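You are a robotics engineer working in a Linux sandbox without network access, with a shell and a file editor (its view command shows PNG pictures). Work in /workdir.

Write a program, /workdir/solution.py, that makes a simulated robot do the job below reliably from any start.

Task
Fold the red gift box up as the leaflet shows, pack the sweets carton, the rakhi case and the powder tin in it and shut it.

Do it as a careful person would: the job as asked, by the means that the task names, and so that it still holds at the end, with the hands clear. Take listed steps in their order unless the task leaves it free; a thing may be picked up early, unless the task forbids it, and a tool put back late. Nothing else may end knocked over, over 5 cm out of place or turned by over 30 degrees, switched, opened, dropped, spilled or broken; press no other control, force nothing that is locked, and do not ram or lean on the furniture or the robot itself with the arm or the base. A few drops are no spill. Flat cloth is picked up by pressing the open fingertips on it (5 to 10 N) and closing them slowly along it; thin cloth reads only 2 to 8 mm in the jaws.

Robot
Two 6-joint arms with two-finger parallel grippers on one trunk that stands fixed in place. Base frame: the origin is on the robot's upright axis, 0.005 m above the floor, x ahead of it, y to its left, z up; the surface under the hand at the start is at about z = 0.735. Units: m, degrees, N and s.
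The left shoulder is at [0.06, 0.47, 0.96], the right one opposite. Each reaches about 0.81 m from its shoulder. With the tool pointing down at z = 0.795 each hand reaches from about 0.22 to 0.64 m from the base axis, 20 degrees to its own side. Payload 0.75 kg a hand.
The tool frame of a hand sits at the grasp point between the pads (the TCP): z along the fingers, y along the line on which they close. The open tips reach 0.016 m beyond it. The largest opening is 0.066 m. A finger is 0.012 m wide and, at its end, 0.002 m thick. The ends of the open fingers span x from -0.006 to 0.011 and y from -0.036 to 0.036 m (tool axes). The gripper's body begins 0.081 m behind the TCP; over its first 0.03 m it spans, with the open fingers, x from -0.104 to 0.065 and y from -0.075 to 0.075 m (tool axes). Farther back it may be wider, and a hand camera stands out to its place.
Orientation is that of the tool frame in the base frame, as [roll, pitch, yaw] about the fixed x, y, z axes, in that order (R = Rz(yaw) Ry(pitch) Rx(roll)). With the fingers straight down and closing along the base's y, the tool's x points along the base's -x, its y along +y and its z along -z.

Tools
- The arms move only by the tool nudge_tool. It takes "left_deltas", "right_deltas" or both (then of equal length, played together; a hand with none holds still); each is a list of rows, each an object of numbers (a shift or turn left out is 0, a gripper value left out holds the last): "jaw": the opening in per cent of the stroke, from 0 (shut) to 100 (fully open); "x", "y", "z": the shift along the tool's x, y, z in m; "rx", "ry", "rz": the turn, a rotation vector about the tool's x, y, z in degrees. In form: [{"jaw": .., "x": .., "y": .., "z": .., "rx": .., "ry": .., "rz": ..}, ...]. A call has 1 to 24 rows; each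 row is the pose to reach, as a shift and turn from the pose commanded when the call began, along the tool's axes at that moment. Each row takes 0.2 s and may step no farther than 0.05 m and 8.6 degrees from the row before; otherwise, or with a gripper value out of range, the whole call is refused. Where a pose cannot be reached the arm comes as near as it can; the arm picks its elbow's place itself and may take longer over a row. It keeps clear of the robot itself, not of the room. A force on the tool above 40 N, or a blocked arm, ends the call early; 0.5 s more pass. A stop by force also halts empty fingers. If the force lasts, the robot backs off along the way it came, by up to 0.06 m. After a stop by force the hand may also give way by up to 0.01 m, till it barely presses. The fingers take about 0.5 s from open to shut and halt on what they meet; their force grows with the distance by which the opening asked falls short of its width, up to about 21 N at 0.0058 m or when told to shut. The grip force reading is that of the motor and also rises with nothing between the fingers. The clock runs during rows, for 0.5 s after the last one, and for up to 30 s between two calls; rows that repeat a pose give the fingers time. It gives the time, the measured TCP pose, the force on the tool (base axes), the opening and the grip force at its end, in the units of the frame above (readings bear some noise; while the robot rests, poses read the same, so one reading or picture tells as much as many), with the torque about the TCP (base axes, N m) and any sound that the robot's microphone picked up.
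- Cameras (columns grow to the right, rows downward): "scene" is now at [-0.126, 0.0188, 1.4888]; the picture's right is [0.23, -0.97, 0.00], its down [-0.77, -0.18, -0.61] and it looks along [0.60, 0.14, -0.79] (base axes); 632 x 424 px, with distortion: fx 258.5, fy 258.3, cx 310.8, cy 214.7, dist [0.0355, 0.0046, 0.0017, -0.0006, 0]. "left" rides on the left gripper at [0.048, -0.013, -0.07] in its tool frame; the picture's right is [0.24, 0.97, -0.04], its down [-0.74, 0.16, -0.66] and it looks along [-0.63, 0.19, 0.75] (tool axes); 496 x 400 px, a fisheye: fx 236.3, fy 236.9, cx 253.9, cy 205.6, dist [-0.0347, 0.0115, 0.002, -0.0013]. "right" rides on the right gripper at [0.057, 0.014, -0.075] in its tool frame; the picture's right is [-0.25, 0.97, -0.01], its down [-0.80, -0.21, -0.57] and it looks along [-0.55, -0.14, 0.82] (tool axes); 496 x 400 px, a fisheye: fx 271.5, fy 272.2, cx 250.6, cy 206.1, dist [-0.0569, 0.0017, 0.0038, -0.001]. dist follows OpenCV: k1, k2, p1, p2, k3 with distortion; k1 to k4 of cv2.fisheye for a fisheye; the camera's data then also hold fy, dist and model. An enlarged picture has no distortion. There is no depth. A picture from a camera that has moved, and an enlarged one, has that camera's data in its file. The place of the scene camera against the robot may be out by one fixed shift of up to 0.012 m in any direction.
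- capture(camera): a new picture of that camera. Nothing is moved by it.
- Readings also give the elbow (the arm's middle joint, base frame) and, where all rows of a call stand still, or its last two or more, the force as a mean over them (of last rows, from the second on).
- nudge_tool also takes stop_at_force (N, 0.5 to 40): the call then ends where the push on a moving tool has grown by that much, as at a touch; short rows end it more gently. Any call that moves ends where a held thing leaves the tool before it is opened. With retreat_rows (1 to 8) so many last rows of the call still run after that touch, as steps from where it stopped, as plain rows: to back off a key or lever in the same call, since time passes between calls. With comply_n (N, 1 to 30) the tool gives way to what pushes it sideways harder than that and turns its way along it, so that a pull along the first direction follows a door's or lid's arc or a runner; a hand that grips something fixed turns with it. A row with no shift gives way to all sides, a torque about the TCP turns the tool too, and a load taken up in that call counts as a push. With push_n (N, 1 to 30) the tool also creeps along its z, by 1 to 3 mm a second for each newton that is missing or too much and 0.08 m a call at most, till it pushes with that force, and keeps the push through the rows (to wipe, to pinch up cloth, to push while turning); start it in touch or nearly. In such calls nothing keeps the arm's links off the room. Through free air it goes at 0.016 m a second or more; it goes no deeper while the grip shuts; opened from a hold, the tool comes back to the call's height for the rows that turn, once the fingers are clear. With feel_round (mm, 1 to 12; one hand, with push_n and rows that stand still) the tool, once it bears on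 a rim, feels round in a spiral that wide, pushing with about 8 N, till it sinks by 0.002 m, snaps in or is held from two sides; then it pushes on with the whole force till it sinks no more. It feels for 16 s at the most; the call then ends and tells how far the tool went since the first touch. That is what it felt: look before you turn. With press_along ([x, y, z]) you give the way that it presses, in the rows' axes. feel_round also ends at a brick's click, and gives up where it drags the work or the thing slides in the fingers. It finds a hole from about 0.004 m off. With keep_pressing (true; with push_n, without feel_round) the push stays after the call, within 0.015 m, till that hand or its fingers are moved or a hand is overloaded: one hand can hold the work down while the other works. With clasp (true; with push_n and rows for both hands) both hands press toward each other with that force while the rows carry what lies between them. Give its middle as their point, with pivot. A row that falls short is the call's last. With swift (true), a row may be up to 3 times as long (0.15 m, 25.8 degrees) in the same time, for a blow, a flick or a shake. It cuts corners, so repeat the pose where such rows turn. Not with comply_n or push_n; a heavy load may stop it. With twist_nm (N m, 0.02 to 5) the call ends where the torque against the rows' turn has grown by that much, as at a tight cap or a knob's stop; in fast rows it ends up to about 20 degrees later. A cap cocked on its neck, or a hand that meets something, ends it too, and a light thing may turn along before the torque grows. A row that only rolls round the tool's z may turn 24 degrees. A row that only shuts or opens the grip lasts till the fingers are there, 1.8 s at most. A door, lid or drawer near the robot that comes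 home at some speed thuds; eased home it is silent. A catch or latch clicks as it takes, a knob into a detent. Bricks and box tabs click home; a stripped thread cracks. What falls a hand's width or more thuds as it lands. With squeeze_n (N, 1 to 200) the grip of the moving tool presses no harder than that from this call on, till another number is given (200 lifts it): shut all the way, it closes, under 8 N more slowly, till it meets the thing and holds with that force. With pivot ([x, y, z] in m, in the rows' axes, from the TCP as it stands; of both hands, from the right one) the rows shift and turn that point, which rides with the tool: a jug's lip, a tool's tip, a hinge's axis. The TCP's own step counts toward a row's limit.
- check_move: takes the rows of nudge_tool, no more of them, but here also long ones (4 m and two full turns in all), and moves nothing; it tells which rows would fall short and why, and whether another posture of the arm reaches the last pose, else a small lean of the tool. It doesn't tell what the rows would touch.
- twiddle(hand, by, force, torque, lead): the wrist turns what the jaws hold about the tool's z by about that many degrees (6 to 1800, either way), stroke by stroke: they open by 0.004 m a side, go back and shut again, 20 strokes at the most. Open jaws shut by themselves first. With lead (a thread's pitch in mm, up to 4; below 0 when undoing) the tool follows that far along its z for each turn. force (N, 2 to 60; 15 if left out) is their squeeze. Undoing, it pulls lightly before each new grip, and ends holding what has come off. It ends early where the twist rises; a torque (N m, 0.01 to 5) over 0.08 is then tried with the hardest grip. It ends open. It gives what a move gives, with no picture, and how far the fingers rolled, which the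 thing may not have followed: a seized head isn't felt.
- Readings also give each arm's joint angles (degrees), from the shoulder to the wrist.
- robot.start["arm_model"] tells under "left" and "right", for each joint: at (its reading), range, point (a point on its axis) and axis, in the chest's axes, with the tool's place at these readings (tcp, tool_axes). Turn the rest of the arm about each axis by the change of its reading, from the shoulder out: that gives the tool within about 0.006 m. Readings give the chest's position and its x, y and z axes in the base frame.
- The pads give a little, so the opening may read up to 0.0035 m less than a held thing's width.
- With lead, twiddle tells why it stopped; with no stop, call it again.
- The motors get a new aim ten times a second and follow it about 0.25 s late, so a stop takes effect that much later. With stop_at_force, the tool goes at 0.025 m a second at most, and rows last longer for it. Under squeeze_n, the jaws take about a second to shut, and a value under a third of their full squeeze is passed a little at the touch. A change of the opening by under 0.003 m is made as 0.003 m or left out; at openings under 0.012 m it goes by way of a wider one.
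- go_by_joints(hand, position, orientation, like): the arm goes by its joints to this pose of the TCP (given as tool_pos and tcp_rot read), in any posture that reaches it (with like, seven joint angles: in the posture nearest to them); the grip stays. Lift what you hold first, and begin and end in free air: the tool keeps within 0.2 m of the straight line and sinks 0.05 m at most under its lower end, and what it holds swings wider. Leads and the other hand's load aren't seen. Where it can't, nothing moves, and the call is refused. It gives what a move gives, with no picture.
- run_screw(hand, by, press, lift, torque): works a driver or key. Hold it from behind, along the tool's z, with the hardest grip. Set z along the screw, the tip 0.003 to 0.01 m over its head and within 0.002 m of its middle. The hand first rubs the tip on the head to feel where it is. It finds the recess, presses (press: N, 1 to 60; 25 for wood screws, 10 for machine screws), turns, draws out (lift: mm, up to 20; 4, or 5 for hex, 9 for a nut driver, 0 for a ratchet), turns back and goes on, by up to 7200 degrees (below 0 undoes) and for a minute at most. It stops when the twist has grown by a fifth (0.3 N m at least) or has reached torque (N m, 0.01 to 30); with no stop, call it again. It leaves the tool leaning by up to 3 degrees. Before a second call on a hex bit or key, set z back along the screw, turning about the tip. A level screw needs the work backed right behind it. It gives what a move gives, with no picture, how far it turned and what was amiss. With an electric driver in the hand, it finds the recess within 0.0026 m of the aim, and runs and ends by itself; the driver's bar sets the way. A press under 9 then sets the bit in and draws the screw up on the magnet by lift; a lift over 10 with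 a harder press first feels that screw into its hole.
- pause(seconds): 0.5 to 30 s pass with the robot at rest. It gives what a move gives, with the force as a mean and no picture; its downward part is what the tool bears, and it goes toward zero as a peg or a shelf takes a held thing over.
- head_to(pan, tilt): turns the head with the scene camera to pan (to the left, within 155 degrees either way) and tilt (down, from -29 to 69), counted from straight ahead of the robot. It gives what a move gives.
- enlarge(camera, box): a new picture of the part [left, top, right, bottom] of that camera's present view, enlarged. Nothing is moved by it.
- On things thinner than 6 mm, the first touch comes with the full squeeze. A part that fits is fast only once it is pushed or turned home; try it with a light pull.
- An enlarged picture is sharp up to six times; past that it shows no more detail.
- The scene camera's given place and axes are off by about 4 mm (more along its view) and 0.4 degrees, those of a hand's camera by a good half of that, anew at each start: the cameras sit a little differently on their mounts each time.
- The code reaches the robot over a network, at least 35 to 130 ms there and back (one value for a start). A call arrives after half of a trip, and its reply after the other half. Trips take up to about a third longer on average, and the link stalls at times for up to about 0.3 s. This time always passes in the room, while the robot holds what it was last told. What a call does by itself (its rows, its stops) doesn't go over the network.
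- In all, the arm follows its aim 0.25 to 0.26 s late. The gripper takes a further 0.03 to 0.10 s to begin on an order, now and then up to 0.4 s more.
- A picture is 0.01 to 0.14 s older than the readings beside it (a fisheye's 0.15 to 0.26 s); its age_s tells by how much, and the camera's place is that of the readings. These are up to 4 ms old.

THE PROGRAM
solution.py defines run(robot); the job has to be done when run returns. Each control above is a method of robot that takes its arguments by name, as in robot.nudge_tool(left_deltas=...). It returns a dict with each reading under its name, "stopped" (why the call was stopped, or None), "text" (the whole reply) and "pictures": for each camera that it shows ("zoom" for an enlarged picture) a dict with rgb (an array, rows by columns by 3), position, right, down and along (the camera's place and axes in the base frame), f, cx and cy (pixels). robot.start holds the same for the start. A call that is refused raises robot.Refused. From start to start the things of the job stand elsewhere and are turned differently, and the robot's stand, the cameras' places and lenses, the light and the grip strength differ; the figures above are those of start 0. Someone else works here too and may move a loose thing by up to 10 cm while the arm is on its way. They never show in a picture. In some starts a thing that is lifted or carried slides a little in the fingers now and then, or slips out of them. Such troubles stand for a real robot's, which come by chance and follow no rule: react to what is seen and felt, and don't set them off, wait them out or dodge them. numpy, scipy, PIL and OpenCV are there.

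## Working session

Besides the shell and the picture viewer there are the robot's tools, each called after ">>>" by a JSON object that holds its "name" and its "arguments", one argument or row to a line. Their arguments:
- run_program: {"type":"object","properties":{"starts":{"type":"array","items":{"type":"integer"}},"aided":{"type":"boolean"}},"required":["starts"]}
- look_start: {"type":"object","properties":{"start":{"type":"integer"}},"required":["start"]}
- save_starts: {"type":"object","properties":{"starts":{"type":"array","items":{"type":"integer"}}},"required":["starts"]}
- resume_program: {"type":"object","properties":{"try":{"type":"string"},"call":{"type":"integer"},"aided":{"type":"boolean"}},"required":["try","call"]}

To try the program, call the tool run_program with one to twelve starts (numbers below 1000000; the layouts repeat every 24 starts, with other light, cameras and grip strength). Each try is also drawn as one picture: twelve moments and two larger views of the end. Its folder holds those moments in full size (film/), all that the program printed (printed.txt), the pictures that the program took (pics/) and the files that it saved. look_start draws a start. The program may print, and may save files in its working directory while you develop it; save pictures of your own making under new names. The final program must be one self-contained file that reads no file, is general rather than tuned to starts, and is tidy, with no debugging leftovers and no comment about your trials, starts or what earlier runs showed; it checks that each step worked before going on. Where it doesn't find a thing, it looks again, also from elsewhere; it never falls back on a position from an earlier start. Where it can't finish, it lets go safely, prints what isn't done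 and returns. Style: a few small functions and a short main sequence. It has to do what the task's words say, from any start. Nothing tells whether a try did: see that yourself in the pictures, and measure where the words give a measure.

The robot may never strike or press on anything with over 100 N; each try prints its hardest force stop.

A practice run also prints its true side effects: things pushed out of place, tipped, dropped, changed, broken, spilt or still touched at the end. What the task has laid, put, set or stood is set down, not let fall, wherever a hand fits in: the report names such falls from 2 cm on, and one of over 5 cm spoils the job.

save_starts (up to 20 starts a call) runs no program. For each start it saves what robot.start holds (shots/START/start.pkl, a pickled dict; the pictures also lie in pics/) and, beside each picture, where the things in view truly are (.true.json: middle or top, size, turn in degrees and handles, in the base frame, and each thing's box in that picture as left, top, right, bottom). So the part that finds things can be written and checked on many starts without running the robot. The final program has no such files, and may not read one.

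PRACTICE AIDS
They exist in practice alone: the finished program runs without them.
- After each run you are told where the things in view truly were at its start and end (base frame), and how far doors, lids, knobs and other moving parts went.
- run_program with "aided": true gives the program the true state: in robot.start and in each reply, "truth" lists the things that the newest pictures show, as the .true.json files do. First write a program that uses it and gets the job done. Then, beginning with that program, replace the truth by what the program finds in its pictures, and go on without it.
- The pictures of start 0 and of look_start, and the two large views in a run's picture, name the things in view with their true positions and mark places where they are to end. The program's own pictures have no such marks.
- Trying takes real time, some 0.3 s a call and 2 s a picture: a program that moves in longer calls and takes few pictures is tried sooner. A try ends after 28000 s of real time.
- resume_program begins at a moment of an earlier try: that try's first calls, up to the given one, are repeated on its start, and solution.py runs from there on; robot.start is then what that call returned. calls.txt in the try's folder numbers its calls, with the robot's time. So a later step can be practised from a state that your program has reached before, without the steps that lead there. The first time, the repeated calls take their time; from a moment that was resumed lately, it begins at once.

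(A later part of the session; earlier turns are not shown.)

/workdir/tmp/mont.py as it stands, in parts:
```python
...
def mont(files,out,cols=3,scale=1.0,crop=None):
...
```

>>> {"name": "run_program", "arguments": {
  "starts": [738,739,740,741,742,743]
}}

```text
start 738: the program ran to its end; ended at 1114 s after 594 calls; force stops 0; side effects: none; picture: runs/129_start738/film.png
truly, at the start (base frame, m): red gift box middle [0.396, -0.073, 0.733], turned -175.0 degrees; sweets carton middle [0.359, 0.345, 0.751], turned -137.0 degrees; red gift box inside top [0.396, -0.074, 0.734], turned -175.0 degrees; rakhi case middle [0.398, 0.252, 0.75], turned -20.0 degrees; powder tin middle [0.451, 0.205, 0.751], turned 59.0 degrees; red gift box right front ear middle [0.271, 0.018, 0.733], turned to -0.0 degrees (shut 90.0, open 0.0); red gift box right side middle [0.28, -0.084, 0.733], turned to -0.0 degrees (shut 90.0, open 0.0); red gift box front wall middle [0.387, 0.027, 0.733], turned to 0.0 degrees (shut 90.0, open 0.0); red gift box wall top middle [0.385, 0.056, 0.733], turned to -0.1 degrees (shut 90.0, open 0.0); red gift box inner wall middle [0.382, 0.083, 0.733], turned to -0.0 degrees (shut 90.0, open 0.0); red gift box right back ear middle [0.289, -0.183, 0.733], turned to 0.0 degrees (shut 90.0, open 0.0); small project board middle [0.411, 0.264, 0.737], turned 26.0 degrees; red gift box back wall middle [0.405, -0.173, 0.733], turned to 0.0 degrees (shut 90.0, open 0.0); red gift box left front ear middle [0.503, 0.039, 0.733], turned to -0.0 degrees (shut 90.0, open 0.0); red gift box left side middle [0.513, -0.063, 0.733], turned to 0.0 degrees (shut 90.0, open 0.0); red gift box left back ear middle [0.522, -0.162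, 0.733], turned to 0.0 degrees (shut 90.0, open 0.0)
truly, at the end (base frame, m): red gift box middle [0.367, -0.244, 0.733], turned -175.0 degrees; sweets carton middle [0.373, -0.28, 0.744], turned -175.0 degrees; red gift box inside top [0.367, -0.245, 0.734], turned -175.0 degrees; rakhi case middle [0.333, -0.218, 0.742], turned 95.0 degrees; powder tin middle [0.399, -0.213, 0.743], turned 155.0 degrees; red gift box right back ear middle [0.309, -0.321, 0.759], turned to 89.5 degrees (shut 90.0, open 0.0); red gift box back wall middle [0.373, -0.319, 0.759], turned to 87.6 degrees (shut 90.0, open 0.0); red gift box right lid wing middle [0.279, -0.252, 0.767], turned to 89.3 degrees (shut 90.0, open 0.0); red gift box left back ear middle [0.436, -0.311, 0.759], turned to 89.5 degrees (shut 90.0, open 0.0); red gift box lid middle [0.367, -0.249, 0.787], turned to 91.0 degrees (shut 90.0, open 0.0); red gift box right side middle [0.276, -0.251, 0.759], turned to 89.2 degrees (shut 90.0, open 0.0); small project board middle [0.408, 0.264, 0.736], turned 25.0 degrees
truly, parts that move: red gift box right front ear turns from 90 (shut) to 0 (open) degrees: -0 at the start, -9.5 to 143.4 on the way, 89.6 at the end; red gift box right side turns from 90 (shut) to 0 (open) degrees: -0 at the start, -0 to 142.3 on the way, 89.2 at the end; red gift box front wall turns from 90 (shut) to 0 (open) degrees: 0 at the start, -1.6 to 90.8 on the way, 89.5 at the end; red gift box wall top turns from 90 (shut) to 0 (open) degrees: -0.1 at the start, -4.1 to 90.1 on the way, 88.7 at the end; red gift box inner wall turns from 90 (shut) to 0 (open) degrees: -0 at the start, -0 to 126.8 on the way, 90.5 at the end; red gift box right back ear turns from 90 (shut)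 to 0 (open) degrees: 0 at the start, -9.4 to 142.6 on the way, 89.5 at the end; red gift box back wall turns from 90 (shut) to 0 (open) degrees: 0 at the start, -2.2 to 90.4 on the way, 87.6 at the end; red gift box left front ear turns from 90 (shut) to 0 (open) degrees: -0 at the start, -5.8 to 142.6 on the way, 89.6 at the end
The box is folded, packed and shut.

start 739: the program ran to its end; ended at 1123 s after 610 calls; force stops 0; side effects: none; picture: runs/129_start739/film.png
truly, at the start (base frame, m): red gift box middle [0.348, -0.155, 0.739], turned 148.0 degrees; sweets carton middle [0.504, 0.157, 0.756], turned -102.0 degrees; red gift box inside top [0.348, -0.156, 0.74], turned 148.0 degrees; rakhi case middle [0.424, 0.15, 0.756], turned 0.0 degrees; powder tin middle [0.334, 0.166, 0.756], turned -145.0 degrees; small project board middle [0.41, 0.162, 0.742], turned -99.0 degrees; red gift box front wall middle [0.401, -0.069, 0.739], turned to -0.0 degrees (shut 90.0, open 0.0); red gift box right side middle [0.249, -0.093, 0.739], turned to -0.0 degrees (shut 90.0, open 0.0); red gift box wall top middle [0.416, -0.045, 0.739], turned to -0.0 degrees (shut 90.0, open 0.0); red gift box right front ear middle [0.302, -0.007, 0.739], turned to -0.0 degrees (shut 90.0, open 0.0); red gift box inner wall middle [0.431, -0.021, 0.739], turned to -0.0 degrees (shut 90.0, open 0.0); red gift box back wall middle [0.296, -0.241, 0.739], turned to -0.0 degrees (shut 90.0, open 0.0); red gift box left side middle [0.448, -0.216, 0.739], turned to -0.0 degrees (shut 90.0, open 0.0); red gift box right back ear middle [0.197, -0.179, 0.739], turned to 0.0 degrees (shut 90.0, open 0.0); red gift box left front ear middle [0.501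, -0.129, 0.739], turned to -0.0 degrees (shut 90.0, open 0.0); red gift box left back ear middle [0.396, -0.301, 0.739], turned to 0.0 degrees (shut 90.0, open 0.0)
truly, at the end (base frame, m): red gift box middle [0.387, -0.184, 0.739], turned 171.0 degrees; sweets carton middle [0.383, -0.219, 0.749], turned 171.0 degrees; red gift box inside top [0.386, -0.185, 0.74], turned 171.0 degrees; rakhi case middle [0.359, -0.154, 0.749], turned 81.0 degrees; powder tin middle [0.427, -0.162, 0.749], turned 115.0 degrees
truly, parts that move: red gift box front wall turns from 90 (shut) to 0 (open) degrees: -0 at the start, -5.3 to 90.6 on the way, 89.5 at the end; red gift box right side turns from 90 (shut) to 0 (open) degrees: -0 at the start, -0 to 141.6 on the way, 89.2 at the end; red gift box wall top turns from 90 (shut) to 0 (open) degrees: -0 at the start, -4.5 to 90.1 on the way, 88.7 at the end; red gift box right front ear turns from 90 (shut) to 0 (open) degrees: -0 at the start, -8.1 to 141.4 on the way, 89.6 at the end; red gift box inner wall turns from 90 (shut) to 0 (open) degrees: -0 at the start, -2.3 to 127.5 on the way, 90.5 at the end; red gift box back wall turns from 90 (shut) to 0 (open) degrees: -0 at the start, -2.5 to 90.5 on the way, 88 at the end; red gift box left side turns from 90 (shut) to 0 (open) degrees: -0 at the start, -0 to 143.3 on the way, 89.5 at the end; red gift box right back ear turns from 90 (shut) to 0 (open) degrees: 0 at the start, -8.1 to 142.5 on the way, 90 at the end
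The box is folded, packed and shut.

start 740: the program ran to its end; ended at 1305 s after 706 calls; force stops 0; side effects: none; picture: runs/129_start740/film.png
truly, at the start (base frame, m): red gift box middle [0.384, 0.011, 0.738], turned -166.0 degrees; sweets carton middle [0.43, 0.368, 0.755], turned 118.0 degrees; red gift box inside top [0.384, 0.01, 0.739], turned -166.0 degrees; rakhi case middle [0.363, 0.305, 0.755], turned 52.0 degrees; powder tin middle [0.292, 0.283, 0.756], turned 152.0 degrees; red gift box right front ear middle [0.245, 0.08, 0.738], turned to -0.0 degrees (shut 90.0, open 0.0); red gift box right side middle [0.27, -0.018, 0.738], turned to -0.0 degrees (shut 90.0, open 0.0); red gift box front wall middle [0.358, 0.109, 0.738], turned to -0.0 degrees (shut 90.0, open 0.0); red gift box wall top middle [0.351, 0.136, 0.738], turned to -0.0 degrees (shut 90.0, open 0.0); red gift box inner wall middle [0.344, 0.163, 0.738], turned to -0.0 degrees (shut 90.0, open 0.0); red gift box right back ear middle [0.295, -0.115, 0.738], turned to 0.0 degrees (shut 90.0, open 0.0); red gift box back wall middle [0.409, -0.086, 0.738], turned to -0.0 degrees (shut 90.0, open 0.0); red gift box left front ear middle [0.471, 0.139, 0.738], turned to -0.0 degrees (shut 90.0, open 0.0); red gift box left side middle [0.497, 0.04, 0.738], turned to -0.0 degrees (shut 90.0, open 0.0); red gift box left back ear middle [0.522, -0.056, 0.738], turned to 0.0 degrees (shut 90.0, open 0.0); red gift box right lid wing middle [0.329, -0.211, 0.738], turned to 0.0 degrees (shut 90.0, open 0.0)
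truly, at the end (base frame, m): red gift box middle [0.38, -0.153, 0.738], turned 180.0 degrees; sweets carton middle [0.381, -0.192, 0.749], turned 0.0 degrees; red gift box inside top [0.38, -0.154, 0.739], turned 180.0 degrees; rakhi case middle [0.352, -0.122, 0.748], turned 90.0 degrees; powder tin middle [0.415, -0.127, 0.75], turned -117.0 degrees; small project board middle [0.349, 0.316, 0.742], turned -63.0 degrees
truly, parts that move: red gift box right front ear turns from 90 (shut) to 0 (open) degrees: -0 at the start, -7.7 to 141.2 on the way, 89.6 at the end; red gift box right side turns from 90 (shut) to 0 (open) degrees: -0 at the start, -0 to 141.4 on the way, 89.2 at the end; red gift box front wall turns from 90 (shut) to 0 (open) degrees: -0 at the start, -0.5 to 91.3 on the way, 89.5 at the end; red gift box wall top turns from 90 (shut) to 0 (open) degrees: -0 at the start, -4 to 92.2 on the way, 89.5 at the end; red gift box inner wall turns from 90 (shut) to 0 (open) degrees: -0 at the start, -0 to 126.7 on the way, 89.7 at the end; red gift box right back ear turns from 90 (shut) to 0 (open) degrees: 0 at the start, -7.7 to 142.5 on the way, 89.6 at the end; red gift box back wall turns from 90 (shut) to 0 (open) degrees: -0 at the start, -2.2 to 89.9 on the way, 87.6 at the end; red gift box left front ear turns from 90 (shut) to 0 (open) degrees: -0 at the start, -11.5 to 139.2 on the way, 89.6 at the end
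The box is folded, packed and shut.

start 741: the program ran to its end; ended at 1157 s after 610 calls; force stops 0; side effects: none; picture: runs/129_start741/film.png
truly, at the start (base frame, m): red gift box middle [0.418, -0.253, 0.733], turned -168.0 degrees; sweets carton middle [0.499, 0.034, 0.751], turned 57.0 degrees; red gift box inside top [0.418, -0.254, 0.734], turned -168.0 degrees; rakhi case middle [0.422, 0.099, 0.75], turned -70.0 degrees; powder tin middle [0.349, 0.131, 0.75], turned -102.0 degrees; red gift box right side middle [0.303, -0.278, 0.733], turned to -0.0 degrees (shut 90.0, open 0.0); red gift box right front ear middle [0.282, -0.179, 0.733], turned to -0.0 degrees (shut 90.0, open 0.0); red gift box front wall middle [0.396, -0.155, 0.733], turned to -0.0 degrees (shut 90.0, open 0.0); red gift box wall top middle [0.39, -0.127, 0.733], turned to -0.0 degrees (shut 90.0, open 0.0); red gift box inner wall middle [0.385, -0.1, 0.733], turned to 0.0 degrees (shut 90.0, open 0.0); red gift box right back ear middle [0.325, -0.376, 0.733], turned to 0.0 degrees (shut 90.0, open 0.0); red gift box back wall middle [0.439, -0.352, 0.733], turned to -0.0 degrees (shut 90.0, open 0.0); small project board middle [0.425, 0.094, 0.736], turned -118.0 degrees; red gift box left side middle [0.532, -0.229, 0.733], turned to -0.0 degrees (shut 90.0, open 0.0); red gift box left front ear middle [0.51, -0.129, 0.733], turned to -0.0 degrees (shut 90.0, open 0.0); red gift box left back ear middle [0.553, -0.326, 0.733], turned to 0.0 degrees (shut 90.0, open 0.0)
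truly, at the end (base frame, m): red gift box middle [0.359, -0.255, 0.733], turned -177.0 degrees; sweets carton middle [0.361, -0.291, 0.745], turned -177.0 degrees; red gift box inside top [0.359, -0.256, 0.734], turned -177.0 degrees; rakhi case middle [0.329, -0.23, 0.743], turned 3.0 degrees; powder tin middle [0.394, -0.229, 0.743], turned 173.0 degrees; red gift box right back ear middle [0.3, -0.331, 0.759], turned to 89.5 degrees (shut 90.0, open 0.0); red gift box back wall middle [0.363, -0.33, 0.759], turned to 87.7 degrees (shut 90.0, open 0.0); red gift box left back ear middle [0.426, -0.324, 0.759], turned to 89.5 degrees (shut 90.0, open 0.0); red gift box right lid wing middle [0.271, -0.262, 0.764], turned to 88.8 degrees (shut 90.0, open 0.0); red gift box lid middle [0.359, -0.26, 0.785], turned to 92.6 degrees (shut 90.0, open 0.0); red gift box right side middle [0.268, -0.26, 0.759], turned to 89.3 degrees (shut 90.0, open 0.0)
truly, parts that move: red gift box right side turns from 90 (shut) to 0 (open) degrees: -0 at the start, -0 to 142.2 on the way, 89.3 at the end; red gift box right front ear turns from 90 (shut) to 0 (open) degrees: -0 at the start, -9.2 to 142.6 on the way, 89.6 at the end; red gift box front wall turns from 90 (shut) to 0 (open) degrees: -0 at the start, -1.6 to 90.6 on the way, 89.5 at the end; red gift box wall top turns from 90 (shut) to 0 (open) degrees: -0 at the start, -4.1 to 93.1 on the way, 90.4 at the end; red gift box inner wall turns from 90 (shut) to 0 (open) degrees: 0 at the start, -0.9 to 126.9 on the way, 88.8 at the end; red gift box right back ear turns from 90 (shut) to 0 (open) degrees: 0 at the start, -9.2 to 142.8 on the way, 89.5 at the end; red gift box back wall turns from 90 (shut) to 0 (open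) degrees: -0 at the start, -2.4 to 90.5 on the way, 87.7 at the end; red gift box left side turns from 90 (shut) to 0 (open) degrees: -0 at the start, -0 to 143 on the way, 89.3 at the end
The box is folded, packed and shut.

start 742: the program ran to its end; ended at 1182 s after 666 calls; force stops 0; side effects: none; picture: runs/129_start742/film.png
truly, at the start (base frame, m): red gift box middle [0.403, -0.061, 0.746], turned 166.0 degrees; sweets carton middle [0.45, 0.287, 0.763], turned 124.0 degrees; red gift box inside top [0.403, -0.062, 0.747], turned 166.0 degrees; rakhi case middle [0.38, 0.233, 0.763], turned 75.0 degrees; powder tin middle [0.291, 0.208, 0.763], turned 72.0 degrees; red gift box right side middle [0.29, -0.033, 0.746], turned to 0.0 degrees (shut 90.0, open 0.0); red gift box front wall middle [0.428, 0.037, 0.746], turned to -0.0 degrees (shut 90.0, open 0.0); red gift box right front ear middle [0.314, 0.066, 0.746], turned to -0.0 degrees (shut 90.0, open 0.0); red gift box back wall middle [0.379, -0.159, 0.746], turned to -0.0 degrees (shut 90.0, open 0.0); red gift box right back ear middle [0.266, -0.13, 0.746], turned to 0.0 degrees (shut 90.0, open 0.0); red gift box wall top middle [0.434, 0.064, 0.746], turned to -0.0 degrees (shut 90.0, open 0.0); red gift box inner wall middle [0.441, 0.092, 0.746], turned to -0.0 degrees (shut 90.0, open 0.0); red gift box left side middle [0.517, -0.089, 0.746], turned to -0.0 degrees (shut 90.0, open 0.0); red gift box left front ear middle [0.541, 0.009, 0.746], turned to -0.0 degrees (shut 90.0, open 0.0); red gift box left back ear middle [0.492, -0.186, 0.746], turned to 0.0 degrees (shut 90.0, open 0.0); red gift box lid middle [0.356, -0.253, 0.746], turned to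 -0.0 degrees (shut 90.0, open 0.0)
truly, at the end (base frame, m): red gift box middle [0.355, -0.212, 0.746], turned -179.0 degrees; sweets carton middle [0.355, -0.25, 0.757], turned -179.0 degrees; red gift box inside top [0.355, -0.213, 0.747], turned -179.0 degrees; rakhi case middle [0.325, -0.184, 0.756], turned 91.0 degrees; powder tin middle [0.391, -0.187, 0.757], turned 164.0 degrees; red gift box right back ear middle [0.293, -0.285, 0.772], turned to 89.5 degrees (shut 90.0, open 0.0); red gift box back wall middle [0.357, -0.287, 0.772], turned to 87.7 degrees (shut 90.0, open 0.0); small project board middle [0.378, 0.245, 0.749], turned -60.0 degrees; red gift box left back ear middle [0.42, -0.283, 0.772], turned to 89.5 degrees (shut 90.0, open 0.0)
truly, parts that move: red gift box right side turns from 90 (shut) to 0 (open) degrees: 0 at the start, 0 to 142.6 on the way, 89.2 at the end; red gift box front wall turns from 90 (shut) to 0 (open) degrees: -0 at the start, -2.6 to 90.6 on the way, 89.5 at the end; red gift box right front ear turns from 90 (shut) to 0 (open) degrees: -0 at the start, -10.1 to 143 on the way, 89.6 at the end; red gift box back wall turns from 90 (shut) to 0 (open) degrees: -0 at the start, -2.4 to 90.5 on the way, 87.7 at the end; red gift box right back ear turns from 90 (shut) to 0 (open) degrees: 0 at the start, -10.1 to 142.6 on the way, 89.5 at the end; red gift box wall top turns from 90 (shut) to 0 (open) degrees: -0 at the start, -4.3 to 90.9 on the way, 87.3 at the end; red gift box inner wall turns from 90 (shut) to 0 (open) degrees: -0 at the start, -0.3 to 128.4 on the way, 91.9 at the end; red gift box left side turns from 90 (shut) to 0 (open) degrees: -0 at the start, -0 to 141.2 on the way, 89.2 at the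 end
The box is folded, packed and shut.

start 743: the program ran to its end; ended at 1174 s after 635 calls; force stops 0; side effects: none; picture: runs/129_start743/film.png
truly, at the start (base frame, m): red gift box middle [0.422, -0.175, 0.732], turned 142.0 degrees; sweets carton middle [0.545, 0.127, 0.75], turned -97.0 degrees; red gift box inside top [0.421, -0.176, 0.733], turned 142.0 degrees; rakhi case middle [0.426, 0.098, 0.75], turned 143.0 degrees; powder tin middle [0.35, 0.124, 0.751], turned -108.0 degrees; red gift box right side middle [0.33, -0.103, 0.732], turned to 0.0 degrees (shut 90.0, open 0.0); small project board middle [0.449, 0.12, 0.736], turned -91.0 degrees; red gift box right back ear middle [0.268, -0.181, 0.732], turned to 0.0 degrees (shut 90.0, open 0.0); red gift box right front ear middle [0.393, -0.023, 0.732], turned to -0.0 degrees (shut 90.0, open 0.0); red gift box back wall middle [0.359, -0.254, 0.732], turned to -0.0 degrees (shut 90.0, open 0.0); red gift box front wall middle [0.484, -0.096, 0.732], turned to -0.0 degrees (shut 90.0, open 0.0); red gift box wall top middle [0.502, -0.074, 0.732], turned to -0.0 degrees (shut 90.0, open 0.0); red gift box inner wall middle [0.519, -0.052, 0.732], turned to -0.0 degrees (shut 90.0, open 0.0); red gift box right lid wing middle [0.213, -0.266, 0.732], turned to 0.0 degrees (shut 90.0, open 0.0); red gift box lid middle [0.299, -0.33, 0.732], turned to 0.0 degrees (shut 90.0, open 0.0); red gift box left side middle [0.514, -0.248, 0.732], turned to -0.0 degrees (shut 90.0, open 0.0)
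truly, at the end (base frame, m): red gift box middle [0.356, -0.256, 0.732], turned -178.0 degrees; sweets carton middle [0.357, -0.296, 0.743], turned -178.0 degrees; red gift box inside top [0.356, -0.258, 0.733], turned -178.0 degrees; rakhi case middle [0.322, -0.232, 0.742], turned -179.0 degrees; powder tin middle [0.39, -0.231, 0.743], turned 164.0 degrees; red gift box right back ear middle [0.295, -0.33, 0.758], turned to 90.2 degrees (shut 90.0, open 0.0); red gift box back wall middle [0.358, -0.332, 0.758], turned to 88.2 degrees (shut 90.0, open 0.0); red gift box left back ear middle [0.422, -0.327, 0.758], turned to 90.2 degrees (shut 90.0, open 0.0); red gift box lid middle [0.356, -0.262, 0.784], turned to 92.1 degrees (shut 90.0, open 0.0); red gift box right lid wing middle [0.269, -0.26, 0.763], turned to 89.5 degrees (shut 90.0, open 0.0); red gift box right side middle [0.265, -0.259, 0.758], turned to 89.2 degrees (shut 90.0, open 0.0)
truly, parts that move: red gift box right side turns from 90 (shut) to 0 (open) degrees: 0 at the start, 0 to 142.5 on the way, 89.2 at the end; red gift box right back ear turns from 90 (shut) to 0 (open) degrees: 0 at the start, -9.9 to 141.9 on the way, 90.2 at the end; red gift box right front ear turns from 90 (shut) to 0 (open) degrees: -0 at the start, -9.9 to 142.4 on the way, 89.6 at the end; red gift box back wall turns from 90 (shut) to 0 (open) degrees: -0 at the start, -2.2 to 88.3 on the way, 88.2 at the end; red gift box front wall turns from 90 (shut) to 0 (open) degrees: -0 at the start, -3.7 to 90.6 on the way, 89.5 at the end; red gift box wall top turns from 90 (shut) to 0 (open) degrees: -0 at the start, -4.3 to 89.8 on the way, 88.4 at the end; red gift box inner wall turns from 90 (shut) to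 0 (open) degrees: -0 at the start, -0.4 to 125.9 on the way, 90.8 at the end; red gift box right lid wing turns from 90 (shut) to 0 (open) degrees: 0 at the start, 0 to 151.9 on the way, 89.5 at the end
The box is folded, packed and shut.
```

```bash
cd /workdir && ls runs/129_start739/pics | tail -14; ls runs/129_start739 runs/129_start739/film; for s in 738 739 740 741 742 743; do echo "== $s" $(grep go_by runs/129_start$s/calls.txt | cut -d' ' -f1); done; cat tmp/mont.py
```

```text
636_right.json
636_right.png
639_zoom.json
639_zoom.png
640_left.json
640_left.png
659_zoom.json
659_zoom.png
660_right.json
660_right.png
661_zoom.json
661_zoom.png
662_right.json
662_right.png
runs/129_start739:
calls.txt
film
film.png
pics
printed.txt
solution.py

runs/129_start739/film:
00_0s.png
01_31s.png
02_71s.png
03_105s.png
04_156s.png
05_258s.png
06_366s.png
07_581s.png
08_683s.png
09_798s.png
10_988s.png
11_1123s.png
== 738 1 2 594
== 739 1 2 610
== 740 1 2 94 95 114 115 134 135 706
== 741 1 2 610
== 742 1 2 77 78 500 517 534 666
== 743 1 2 473 635
import sys,cv2,numpy as np
def mont(files,out,cols=3,scale=1.0,crop=None):
    ims=[]
    for f in files:
        im=cv2.imread(f) if isinstance(f,str) else f
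        if crop: im=im[crop[1]:crop[3],crop[0]:crop[2]]
        im=cv2.resize(im,None,fx=scale,fy=scale,interpolation=cv2.INTER_CUBIC if scale>1 else cv2.INTER_AREA)
        if isinstance(f,str): cv2.putText(im,f[-28:],(2,12),0,0.4,(0,255,255),1)
        ims.append(im)
    h=max(i.shape[0] for i in ims);w=max(i.shape[1] for i in ims)
    rows=(len(ims)+cols-1)//cols
    M=np.zeros((rows*h,cols*w,3),np.uint8)
    for k,im in enumerate(ims):
        M[k//cols*h:k//cols*h+im.shape[0],k%cols*w:k%cols*w+im.shape[1]]=im
    cv2.imwrite(out,M)
if __name__=='__main__':
    mont(sys.argv[4:],sys.argv[1],int(sys.argv[2]),float(sys.argv[3]))
```

```bash
cd /workdir && cat > tmp/ends.py <<'P'
import sys,glob,cv2,numpy as np
sys.path.insert(0,'tmp');from mont import mont
out,*dirs=sys.argv[1:];ims=[]
for d in dirs:
    for kind in 'zoom','right':
        f=sorted(glob.glob(f'{d}/pics/*_{kind}.png'),key=lambda f:int(f.split('/')[-1].split('_')[0]))[-1]
        im=cv2.imread(f);b,g,r=[c.astype(int) for c in cv2.split(im)]
        m=((r>1.7*g)&(r>1.5*b)&(r>40)).astype(np.uint8)
        n,l,st,_=cv2.connectedComponentsWithStats(cv2.dilate(m,np.ones((7,7))))
        x,y,w,h,_=st[1+st[1:,4].argmax()];s=int(max(w,h)*.56)
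        im=cv2.getRectSubPix(im,(2*s,2*s),(float(x+w/2),float(y+h/2)))
        im=cv2.resize((255*(im/255)**.7).astype(np.uint8),(330,330),interpolation=cv2.INTER_CUBIC)
        cv2.putText(im,d.split('start')[-1]+' '+kind,(3,14),0,.5,(255,255,255),1);ims.append(im)
mont(ims,out,4)
P
python3 tmp/ends.py tmp/e128.png runs/128_*; python3 tmp/ends.py tmp/e129.png runs/129_*; tmp/cs 129_start742 470 600; echo; tmp/cs 129_start743 445 500; echo; tmp/cs 128_start736 505 560; echo; tmp/cs 128_start737 455 510
```

```text
1.4 0.9 1.0 0.8 C 1.6 2.2 3.6 0.7 1.6 1.2 1.3 1.8 4.0 [484]Z [485]Z [486]Z [487]Z 6.1 C 1.3 1.0 0.9 1.1 C 1.6 1.7 1.4 1.1 4.6 HOME [501]Z [502]Z [503]Z [504]Z 5.9 C 1.4 1.0 0.7 1.0 C 1.6 2.0 1.3 1.2 4.6 HOME [518]Z [519]Z [520]Z [521]Z 5.9 C 1.2 0.8 1.0 0.7 C 1.6 1.9 1.4 1.2 4.5 HOME [535]Z [536]Z [537]Z [538]Z 5.9 C 1.2 0.8 1.0 0.7 C 1.6 1.7 4.0 0.9 0.8 0.8 1.1 1.2 1.6 1.7 5.2 [557]Z [558]Z [559]Z [560]Z 5.6 C 1.3 0.7 0.8 1.0 C 1.6 1.8 3.0 0.7 1.0 0.7 1.6 1.2 1.3 1.8 4.4 1.3 [580]Z [581]Z [582]Z [583]Z 5.3 C 1.2 0.8 0.9 1.0 C 1.6 1.9 3.2 0.8 0.9 1.0 1.1 1.3 1.3 1.8

1.8 3.1 4.8 1.0 P 2.8 1.8 1.4 [453]Z C 6.1 1.6 [457]Z [458]Z [459]Z [460]Z 3.7 6.2 0.8 C 1.4 0.8 0.8 0.9 C 1.2 1.2 5.2 HOME [474]Z [475]Z [476]Z [477]Z 6.5 C 1.4 1.0 1.0 0.7 C 1.6 1.8 3.8 0.7 1.0 1.1 1.2 2.0 1.8 5.2 [495]Z [496]Z [497]Z [498]Z 6.0 C

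1.8 5.4 [507]Z [508]Z [509]Z [510]Z 5.5 C 1.3 0.7 1.0 1.0 C 1.7 2.0 4.0 0.9 1.6 1.2 1.4 1.7 4.2 1.6 [528]Z [529]Z [530]Z [531]Z 6.1 C 1.3 1.2 3.3 HOME [538]Z [539]Z [540]Z [541]Z [542]Z C [544]Z 5.2 C 1.7 C 1.4 2.0 4.0 0.8 1.1 1.2 1.4 1.8 5.2 [558]Z [559]Z [560]Z

2.0 4.0 3.6 1.8 0.8 0.9 0.8 1.2 1.1 1.8 1.8 4.4 3.6 1.1 [469]Z [470]Z [471]Z [472]Z 4.2 3.7 2.0 C 1.4 C 1.5 1.2 4.6 3.8 1.2 HOME [485]Z [486]Z [487]Z C [489]Z [490]Z [491]Z 5.4 C 1.4 1.0 1.1 0.9 C 1.6 1.8 3.6 1.6 1.1 1.4 1.7 3.4 [507]Z [508]Z [509]Z [510]Z
```

View /workdir/tmp/e128.png

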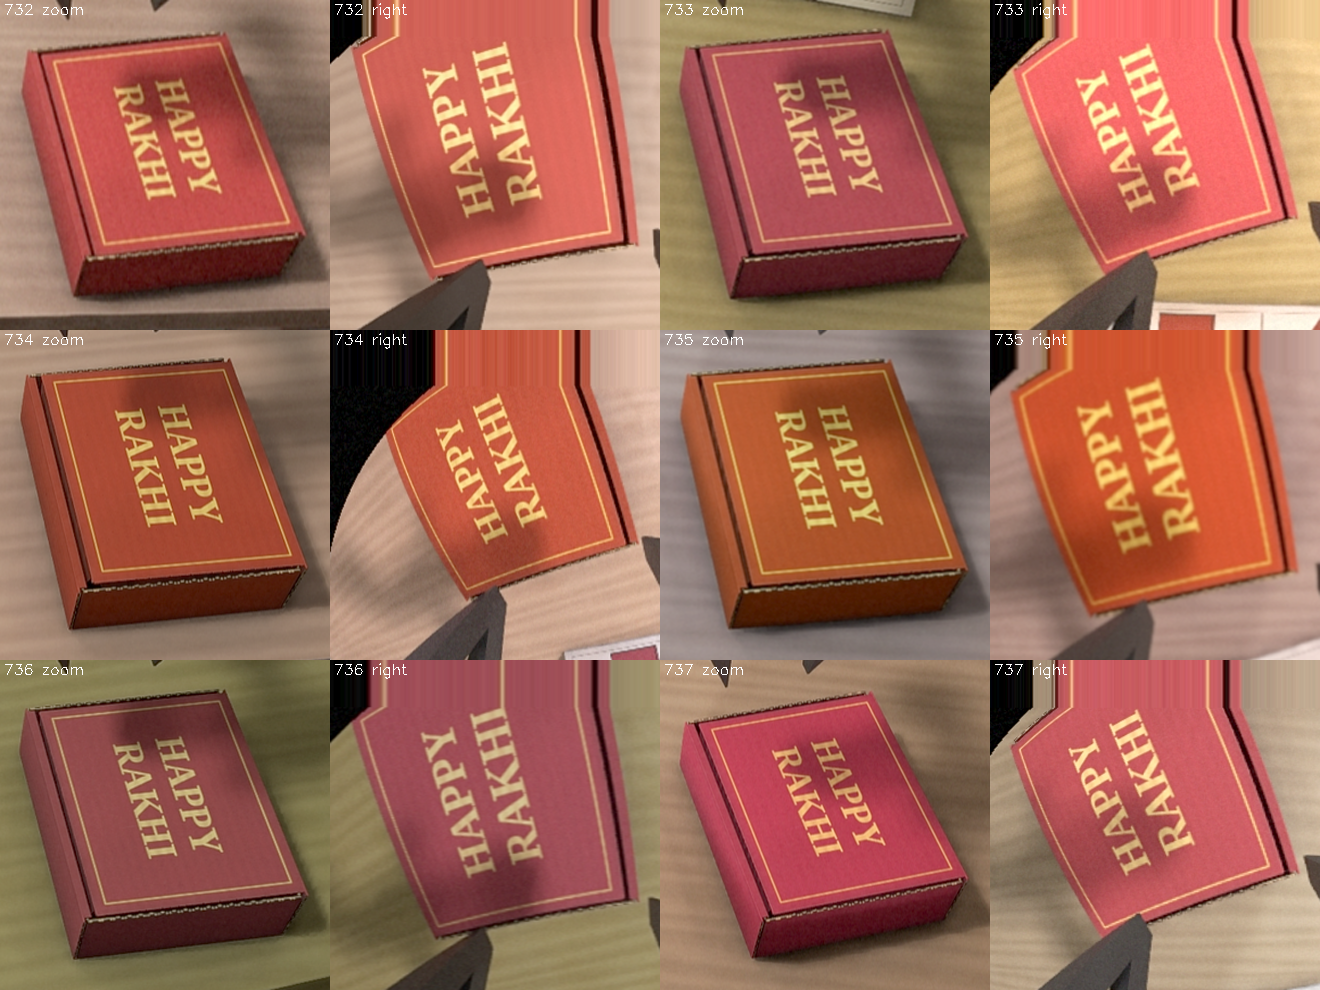

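View /workdir/tmp/e129.png

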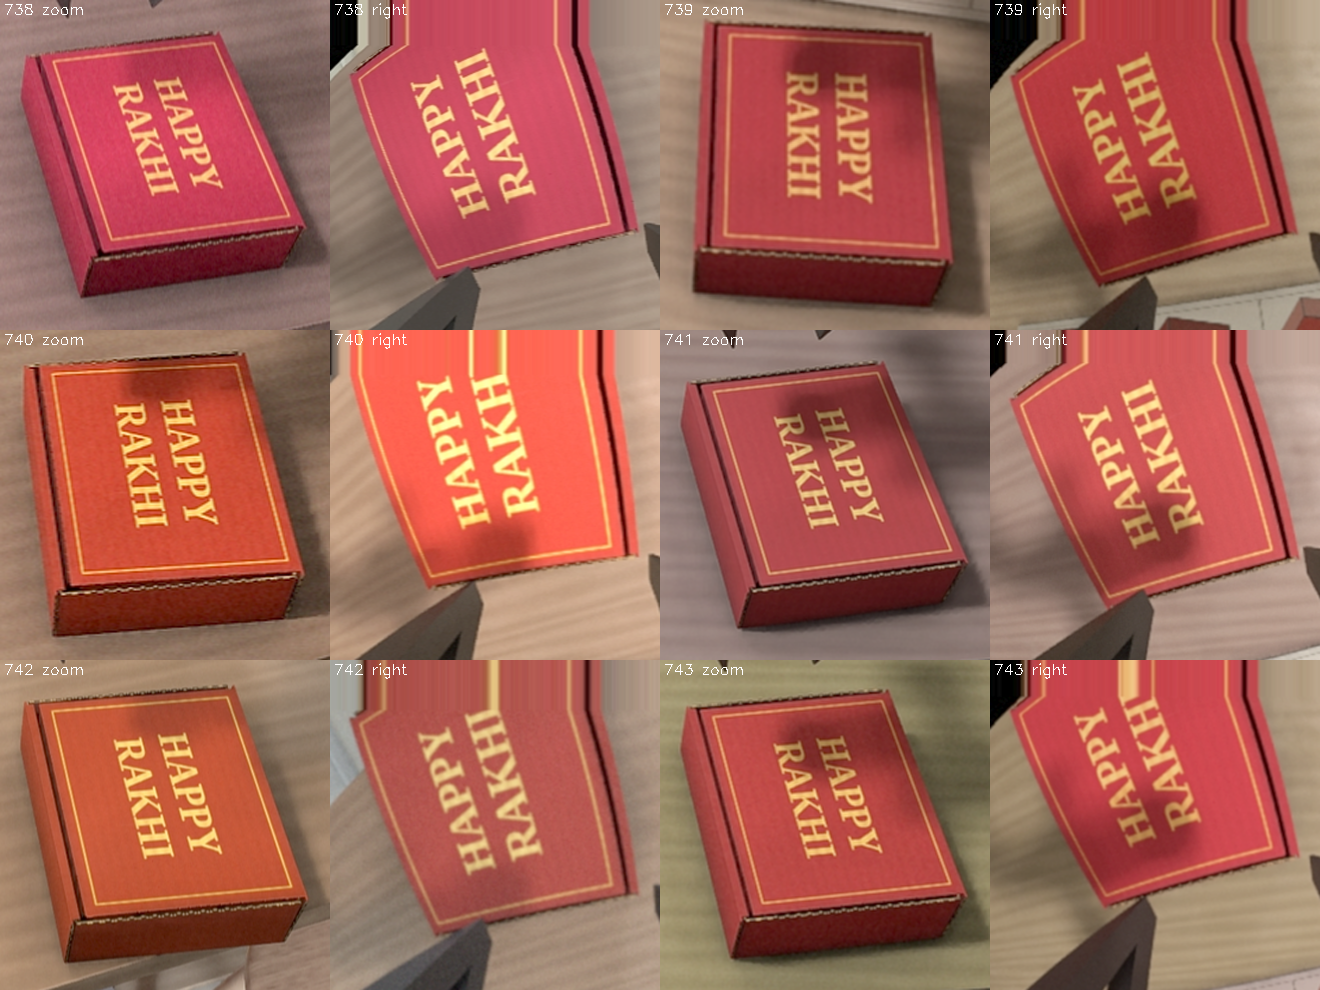

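```bash
cd /workdir && cat src/e_work.py | sed -n 1,400p
```

```text
# ---------------------------------------------------------------- working on the box, with poses in its frame

# What a hand has to do: any one of some ways, each a list of poses, taken either way round; each later way costs a toll more.
# It may have to press down there with a force.
Need = namedtuple("Need", "hand opening ways toll force", defaults=[0, 0])
SIDES = {"far side": pose((91, 0, CARD / 2), rot(-90 * Z)), "near side": pose((-91, 0, CARD / 2), rot(90 * Z))}
BEFORE = pose(-50 * Z)
DWELL = 9
STEEP = 43


def folded(angles):
    return panel_frames(np.eye(4), angles)


def astride(point, opening=0, tilt=0):
    """Jaws that close along y, tilted about x, with the fingertip of lesser y on a point (the other for a negative opening)."""
    return pose(point, rot(X * tilt)) @ pose(Y * opening / 2, DOWN)


def slewed(way, yaws):
    """Variants of a way, with the hand turned about the vertical through its fingertips."""
    return [[about(T[:3, 3], Z * yaw) @ T for T in way] for yaw in yaws]


def choose(rig, need, boxes, other=None):
    """The way that leaves the most room with the box at some poses: its cramp and its poses."""
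    ways = [[T @ flip for T in way] for way in need.ways for flip in FLIPS]
    cramps = [rig.cramp(need.hand, [box @ T for box in boxes for T in way], need.opening, other, need.force) + k // 2 * need.toll
              for k, way in enumerate(ways)]
    return min(cramps), ways[np.argmin(cramps)]


def best_way(rig, need, beside=()):
    """The poses of the way that leaves the most room, also to the other hand at some poses."""
    box = rig.belief.box
    return choose(rig, need, [box], rig.other_arm(need.hand, [box @ T for T in beside]))[1]


def follow(rig, hand, *path, push=(0, 0, 0), **options):
    box = rig.belief.box
    rig.move(hand, *[box @ T for T in path], push=box[:3, :3] @ push, **options)


def approach(rig, hand, T, jaw, doubts=()):
    """Go to a pose in free air, and make sure from there that the box is still in its place."""
    rig.travel(hand, rig.belief.box @ T, jaw=jaw, rest=1)
    rig.settle(hand, ASTRAY)
    moved = rig.look(hand, doubts=doubts)
    require(moved < 40, "the box was moved")
    if moved > 8:
        follow(rig, hand, T)


def press(rig, need, force, beside=()):
    """Hold the box down; returns the hand's pose."""
    T = best_way(rig, need, beside)[0]
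    approach(rig, need.hand, raised(T, 60), need.opening)
    follow(rig, need.hand, raised(T, 12))
    rig.settle(need.hand, 1.2)
    follow(rig, need.hand, T, step=4, push=-force * Z)
    return T


def side_grip(rig, name, y=0):
    """The pose for pinching a side that stands; it leaves the side leaning out, clear of the lid's wing."""
    return pose(Y * y) @ SIDES[name] @ pose(R=rot(X * min(rig.belief.angles[name] - 90, -3))) @ astride(25 * Z)


def sliding(rig, sides):
    angles = rig.belief.angles
    clear_of_lid = np.clip(angles["back"] + angles["lid"] - 55, 0, 50)
    grips = [side_grip(rig, name, clear_of_lid) for name in sides if angles[name] > STEEP]
    return Need("right", 36, [[grip @ BEFORE, grip] for grip in grips])


def slide(rig, goal, grips):
    """Pinch a side and slide the box to another pose."""
    rig.park("left")
    before, grip = choose(rig, grips, [rig.belief.box, goal])[1]
    approach(rig, "right", before, 36)
    follow(rig, "right", grip, step=15)
    require(rig.grip("right", 0) > 0.3, "the right hand missed the side")
    start = rig.belief.box
    rig.belief.x[[0, 1, 5]] = *goal[:2, 3], bearing(goal[:3, 0])
    rig.move("right", *[blend(start, goal, t) @ raised(grip, 2) for t in np.linspace(0, 1, 5)], goal @ grip, step=10)
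    rig.grip("right", 30)
    rig.withdraw("right", 70)
    rig.look("right", shift=10)


def make_room(rig, *needs):
    """If the hands would be cramped or the board is in the way, and a side stands to take it by, slide the box to a better place.

    Returns how often it was slid."""
    belief, grips = rig.belief, sliding(rig, SIDES)
    points = apply(inv(belief.box), edges_in_space(belief.x)[0][::3])
    borne = np.r_[0.85 * PANELS["floor"][1], [(0, -150, 0), (0, points[:, 1].max(), 0)]]
    floor = Block(belief.box, np.ptp(PANELS["floor"][1], axis=0))
    outside = [block for block in [DECK, *rig.blocks.values()] if floor.distance(block.frame[:3, 3], 2) > 0]

    def clearances(box):
        return np.array([block.clearance(apply(box, points)) + 10 for block in outside] + [rig.on_table(apply(box, borne)) + PLENTY + 15])

    def moved(change):
        return belief.box @ pose([*change[:2], 0], rot(Z * change[2] / 3))

    def cramp(box):
        return sum(choose(rig, need, [box])[0] for need in needs) + shortfall(rig.blocks["board"].clearance(apply(box, points)) + 10)

    def cost(change):
        lacking = np.maximum(PLENTY - clearances(belief.box), 0)
        passing = np.min([clearances(moved(t * change)) + (1 - t) * lacking for t in (1 / 3, 2 / 3, 1)], axis=0)
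        return 3 * shortfall(passing) + 10 * norm(change) + choose(rig, grips, [belief.box, moved(change)])[0] + cramp(moved(change))

    for slides in range(3):
        worthwhile = 0.7 * cramp(belief.box) - 1500
        if not grips.ways or worthwhile < choose(rig, grips, [belief.box])[0]:
            return slides
        start = min(np.array(list(product((0, -70, 50), (0, -60, 60), (0, -60, 60)))), key=cost)
        best = minimize(cost, start, method="Nelder-Mead", options={"initial_simplex": start + 25 * np.eye(4, 3), "maxfev": 70})
        if best.fun > worthwhile:
            return slides
        slide(rig, moved(best.x), grips)
    return 3


def ramp(start, end, n=12):
    """States of the creases on the way from one to another."""
    return [start | {name: start[name] + t * (end[name] - start[name]) for name in end} for t in np.linspace(0, 1, n)]


def crease(rig, hand, name, grip, peak, rest):
    """Carry a pinched panel until its creases are overbent, let them take a set, bring it back to about that and let go."""
    angles = rig.belief.angles
    for key in rest:
        rig.belief.expect(key, rest[key], 8)
    follow(rig, hand, *[folded(state)[name] @ grip for state in ramp(angles, peak)], step=10)
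    rig.wait(DWELL)
    follow(rig, hand, *[folded(state)[name] @ grip for state in ramp(angles | peak, rest, 6)], step=12)
    rig.grip(hand, 26)
    rig.withdraw(hand, 60)


def bending(name, grips, angles, peak):
    frames = [folded(state)[name] for state in ramp(angles, peak, 6)]
    return Need("right", 20, [[frames[0] @ grip @ BEFORE] + [T @ grip for T in frames] for grip in grips], 500)


def bend(rig, name, grips, peak, rest):
    """Pinch a panel that stands free at one of some grips, given on the flat blank, and crease it."""
    def panel():
        return folded(rig.belief.angles)[name]

    grip = inv(panel()) @ best_way(rig, bending(name, grips, rig.belief.angles, peak))[1]
    approach(rig, "right", panel() @ grip @ BEFORE, 32)
    follow(rig, "right", panel() @ grip @ pose(-35 * Z), panel() @ grip, step=15)
    require(rig.grip("right", 0, 10) > 0.3, f"the right hand missed the {name}")
    crease(rig, "right", name, grip, peak, rest)
    rig.look("right", doubts=[name, "flap"] if "wing" in name else [name])
```

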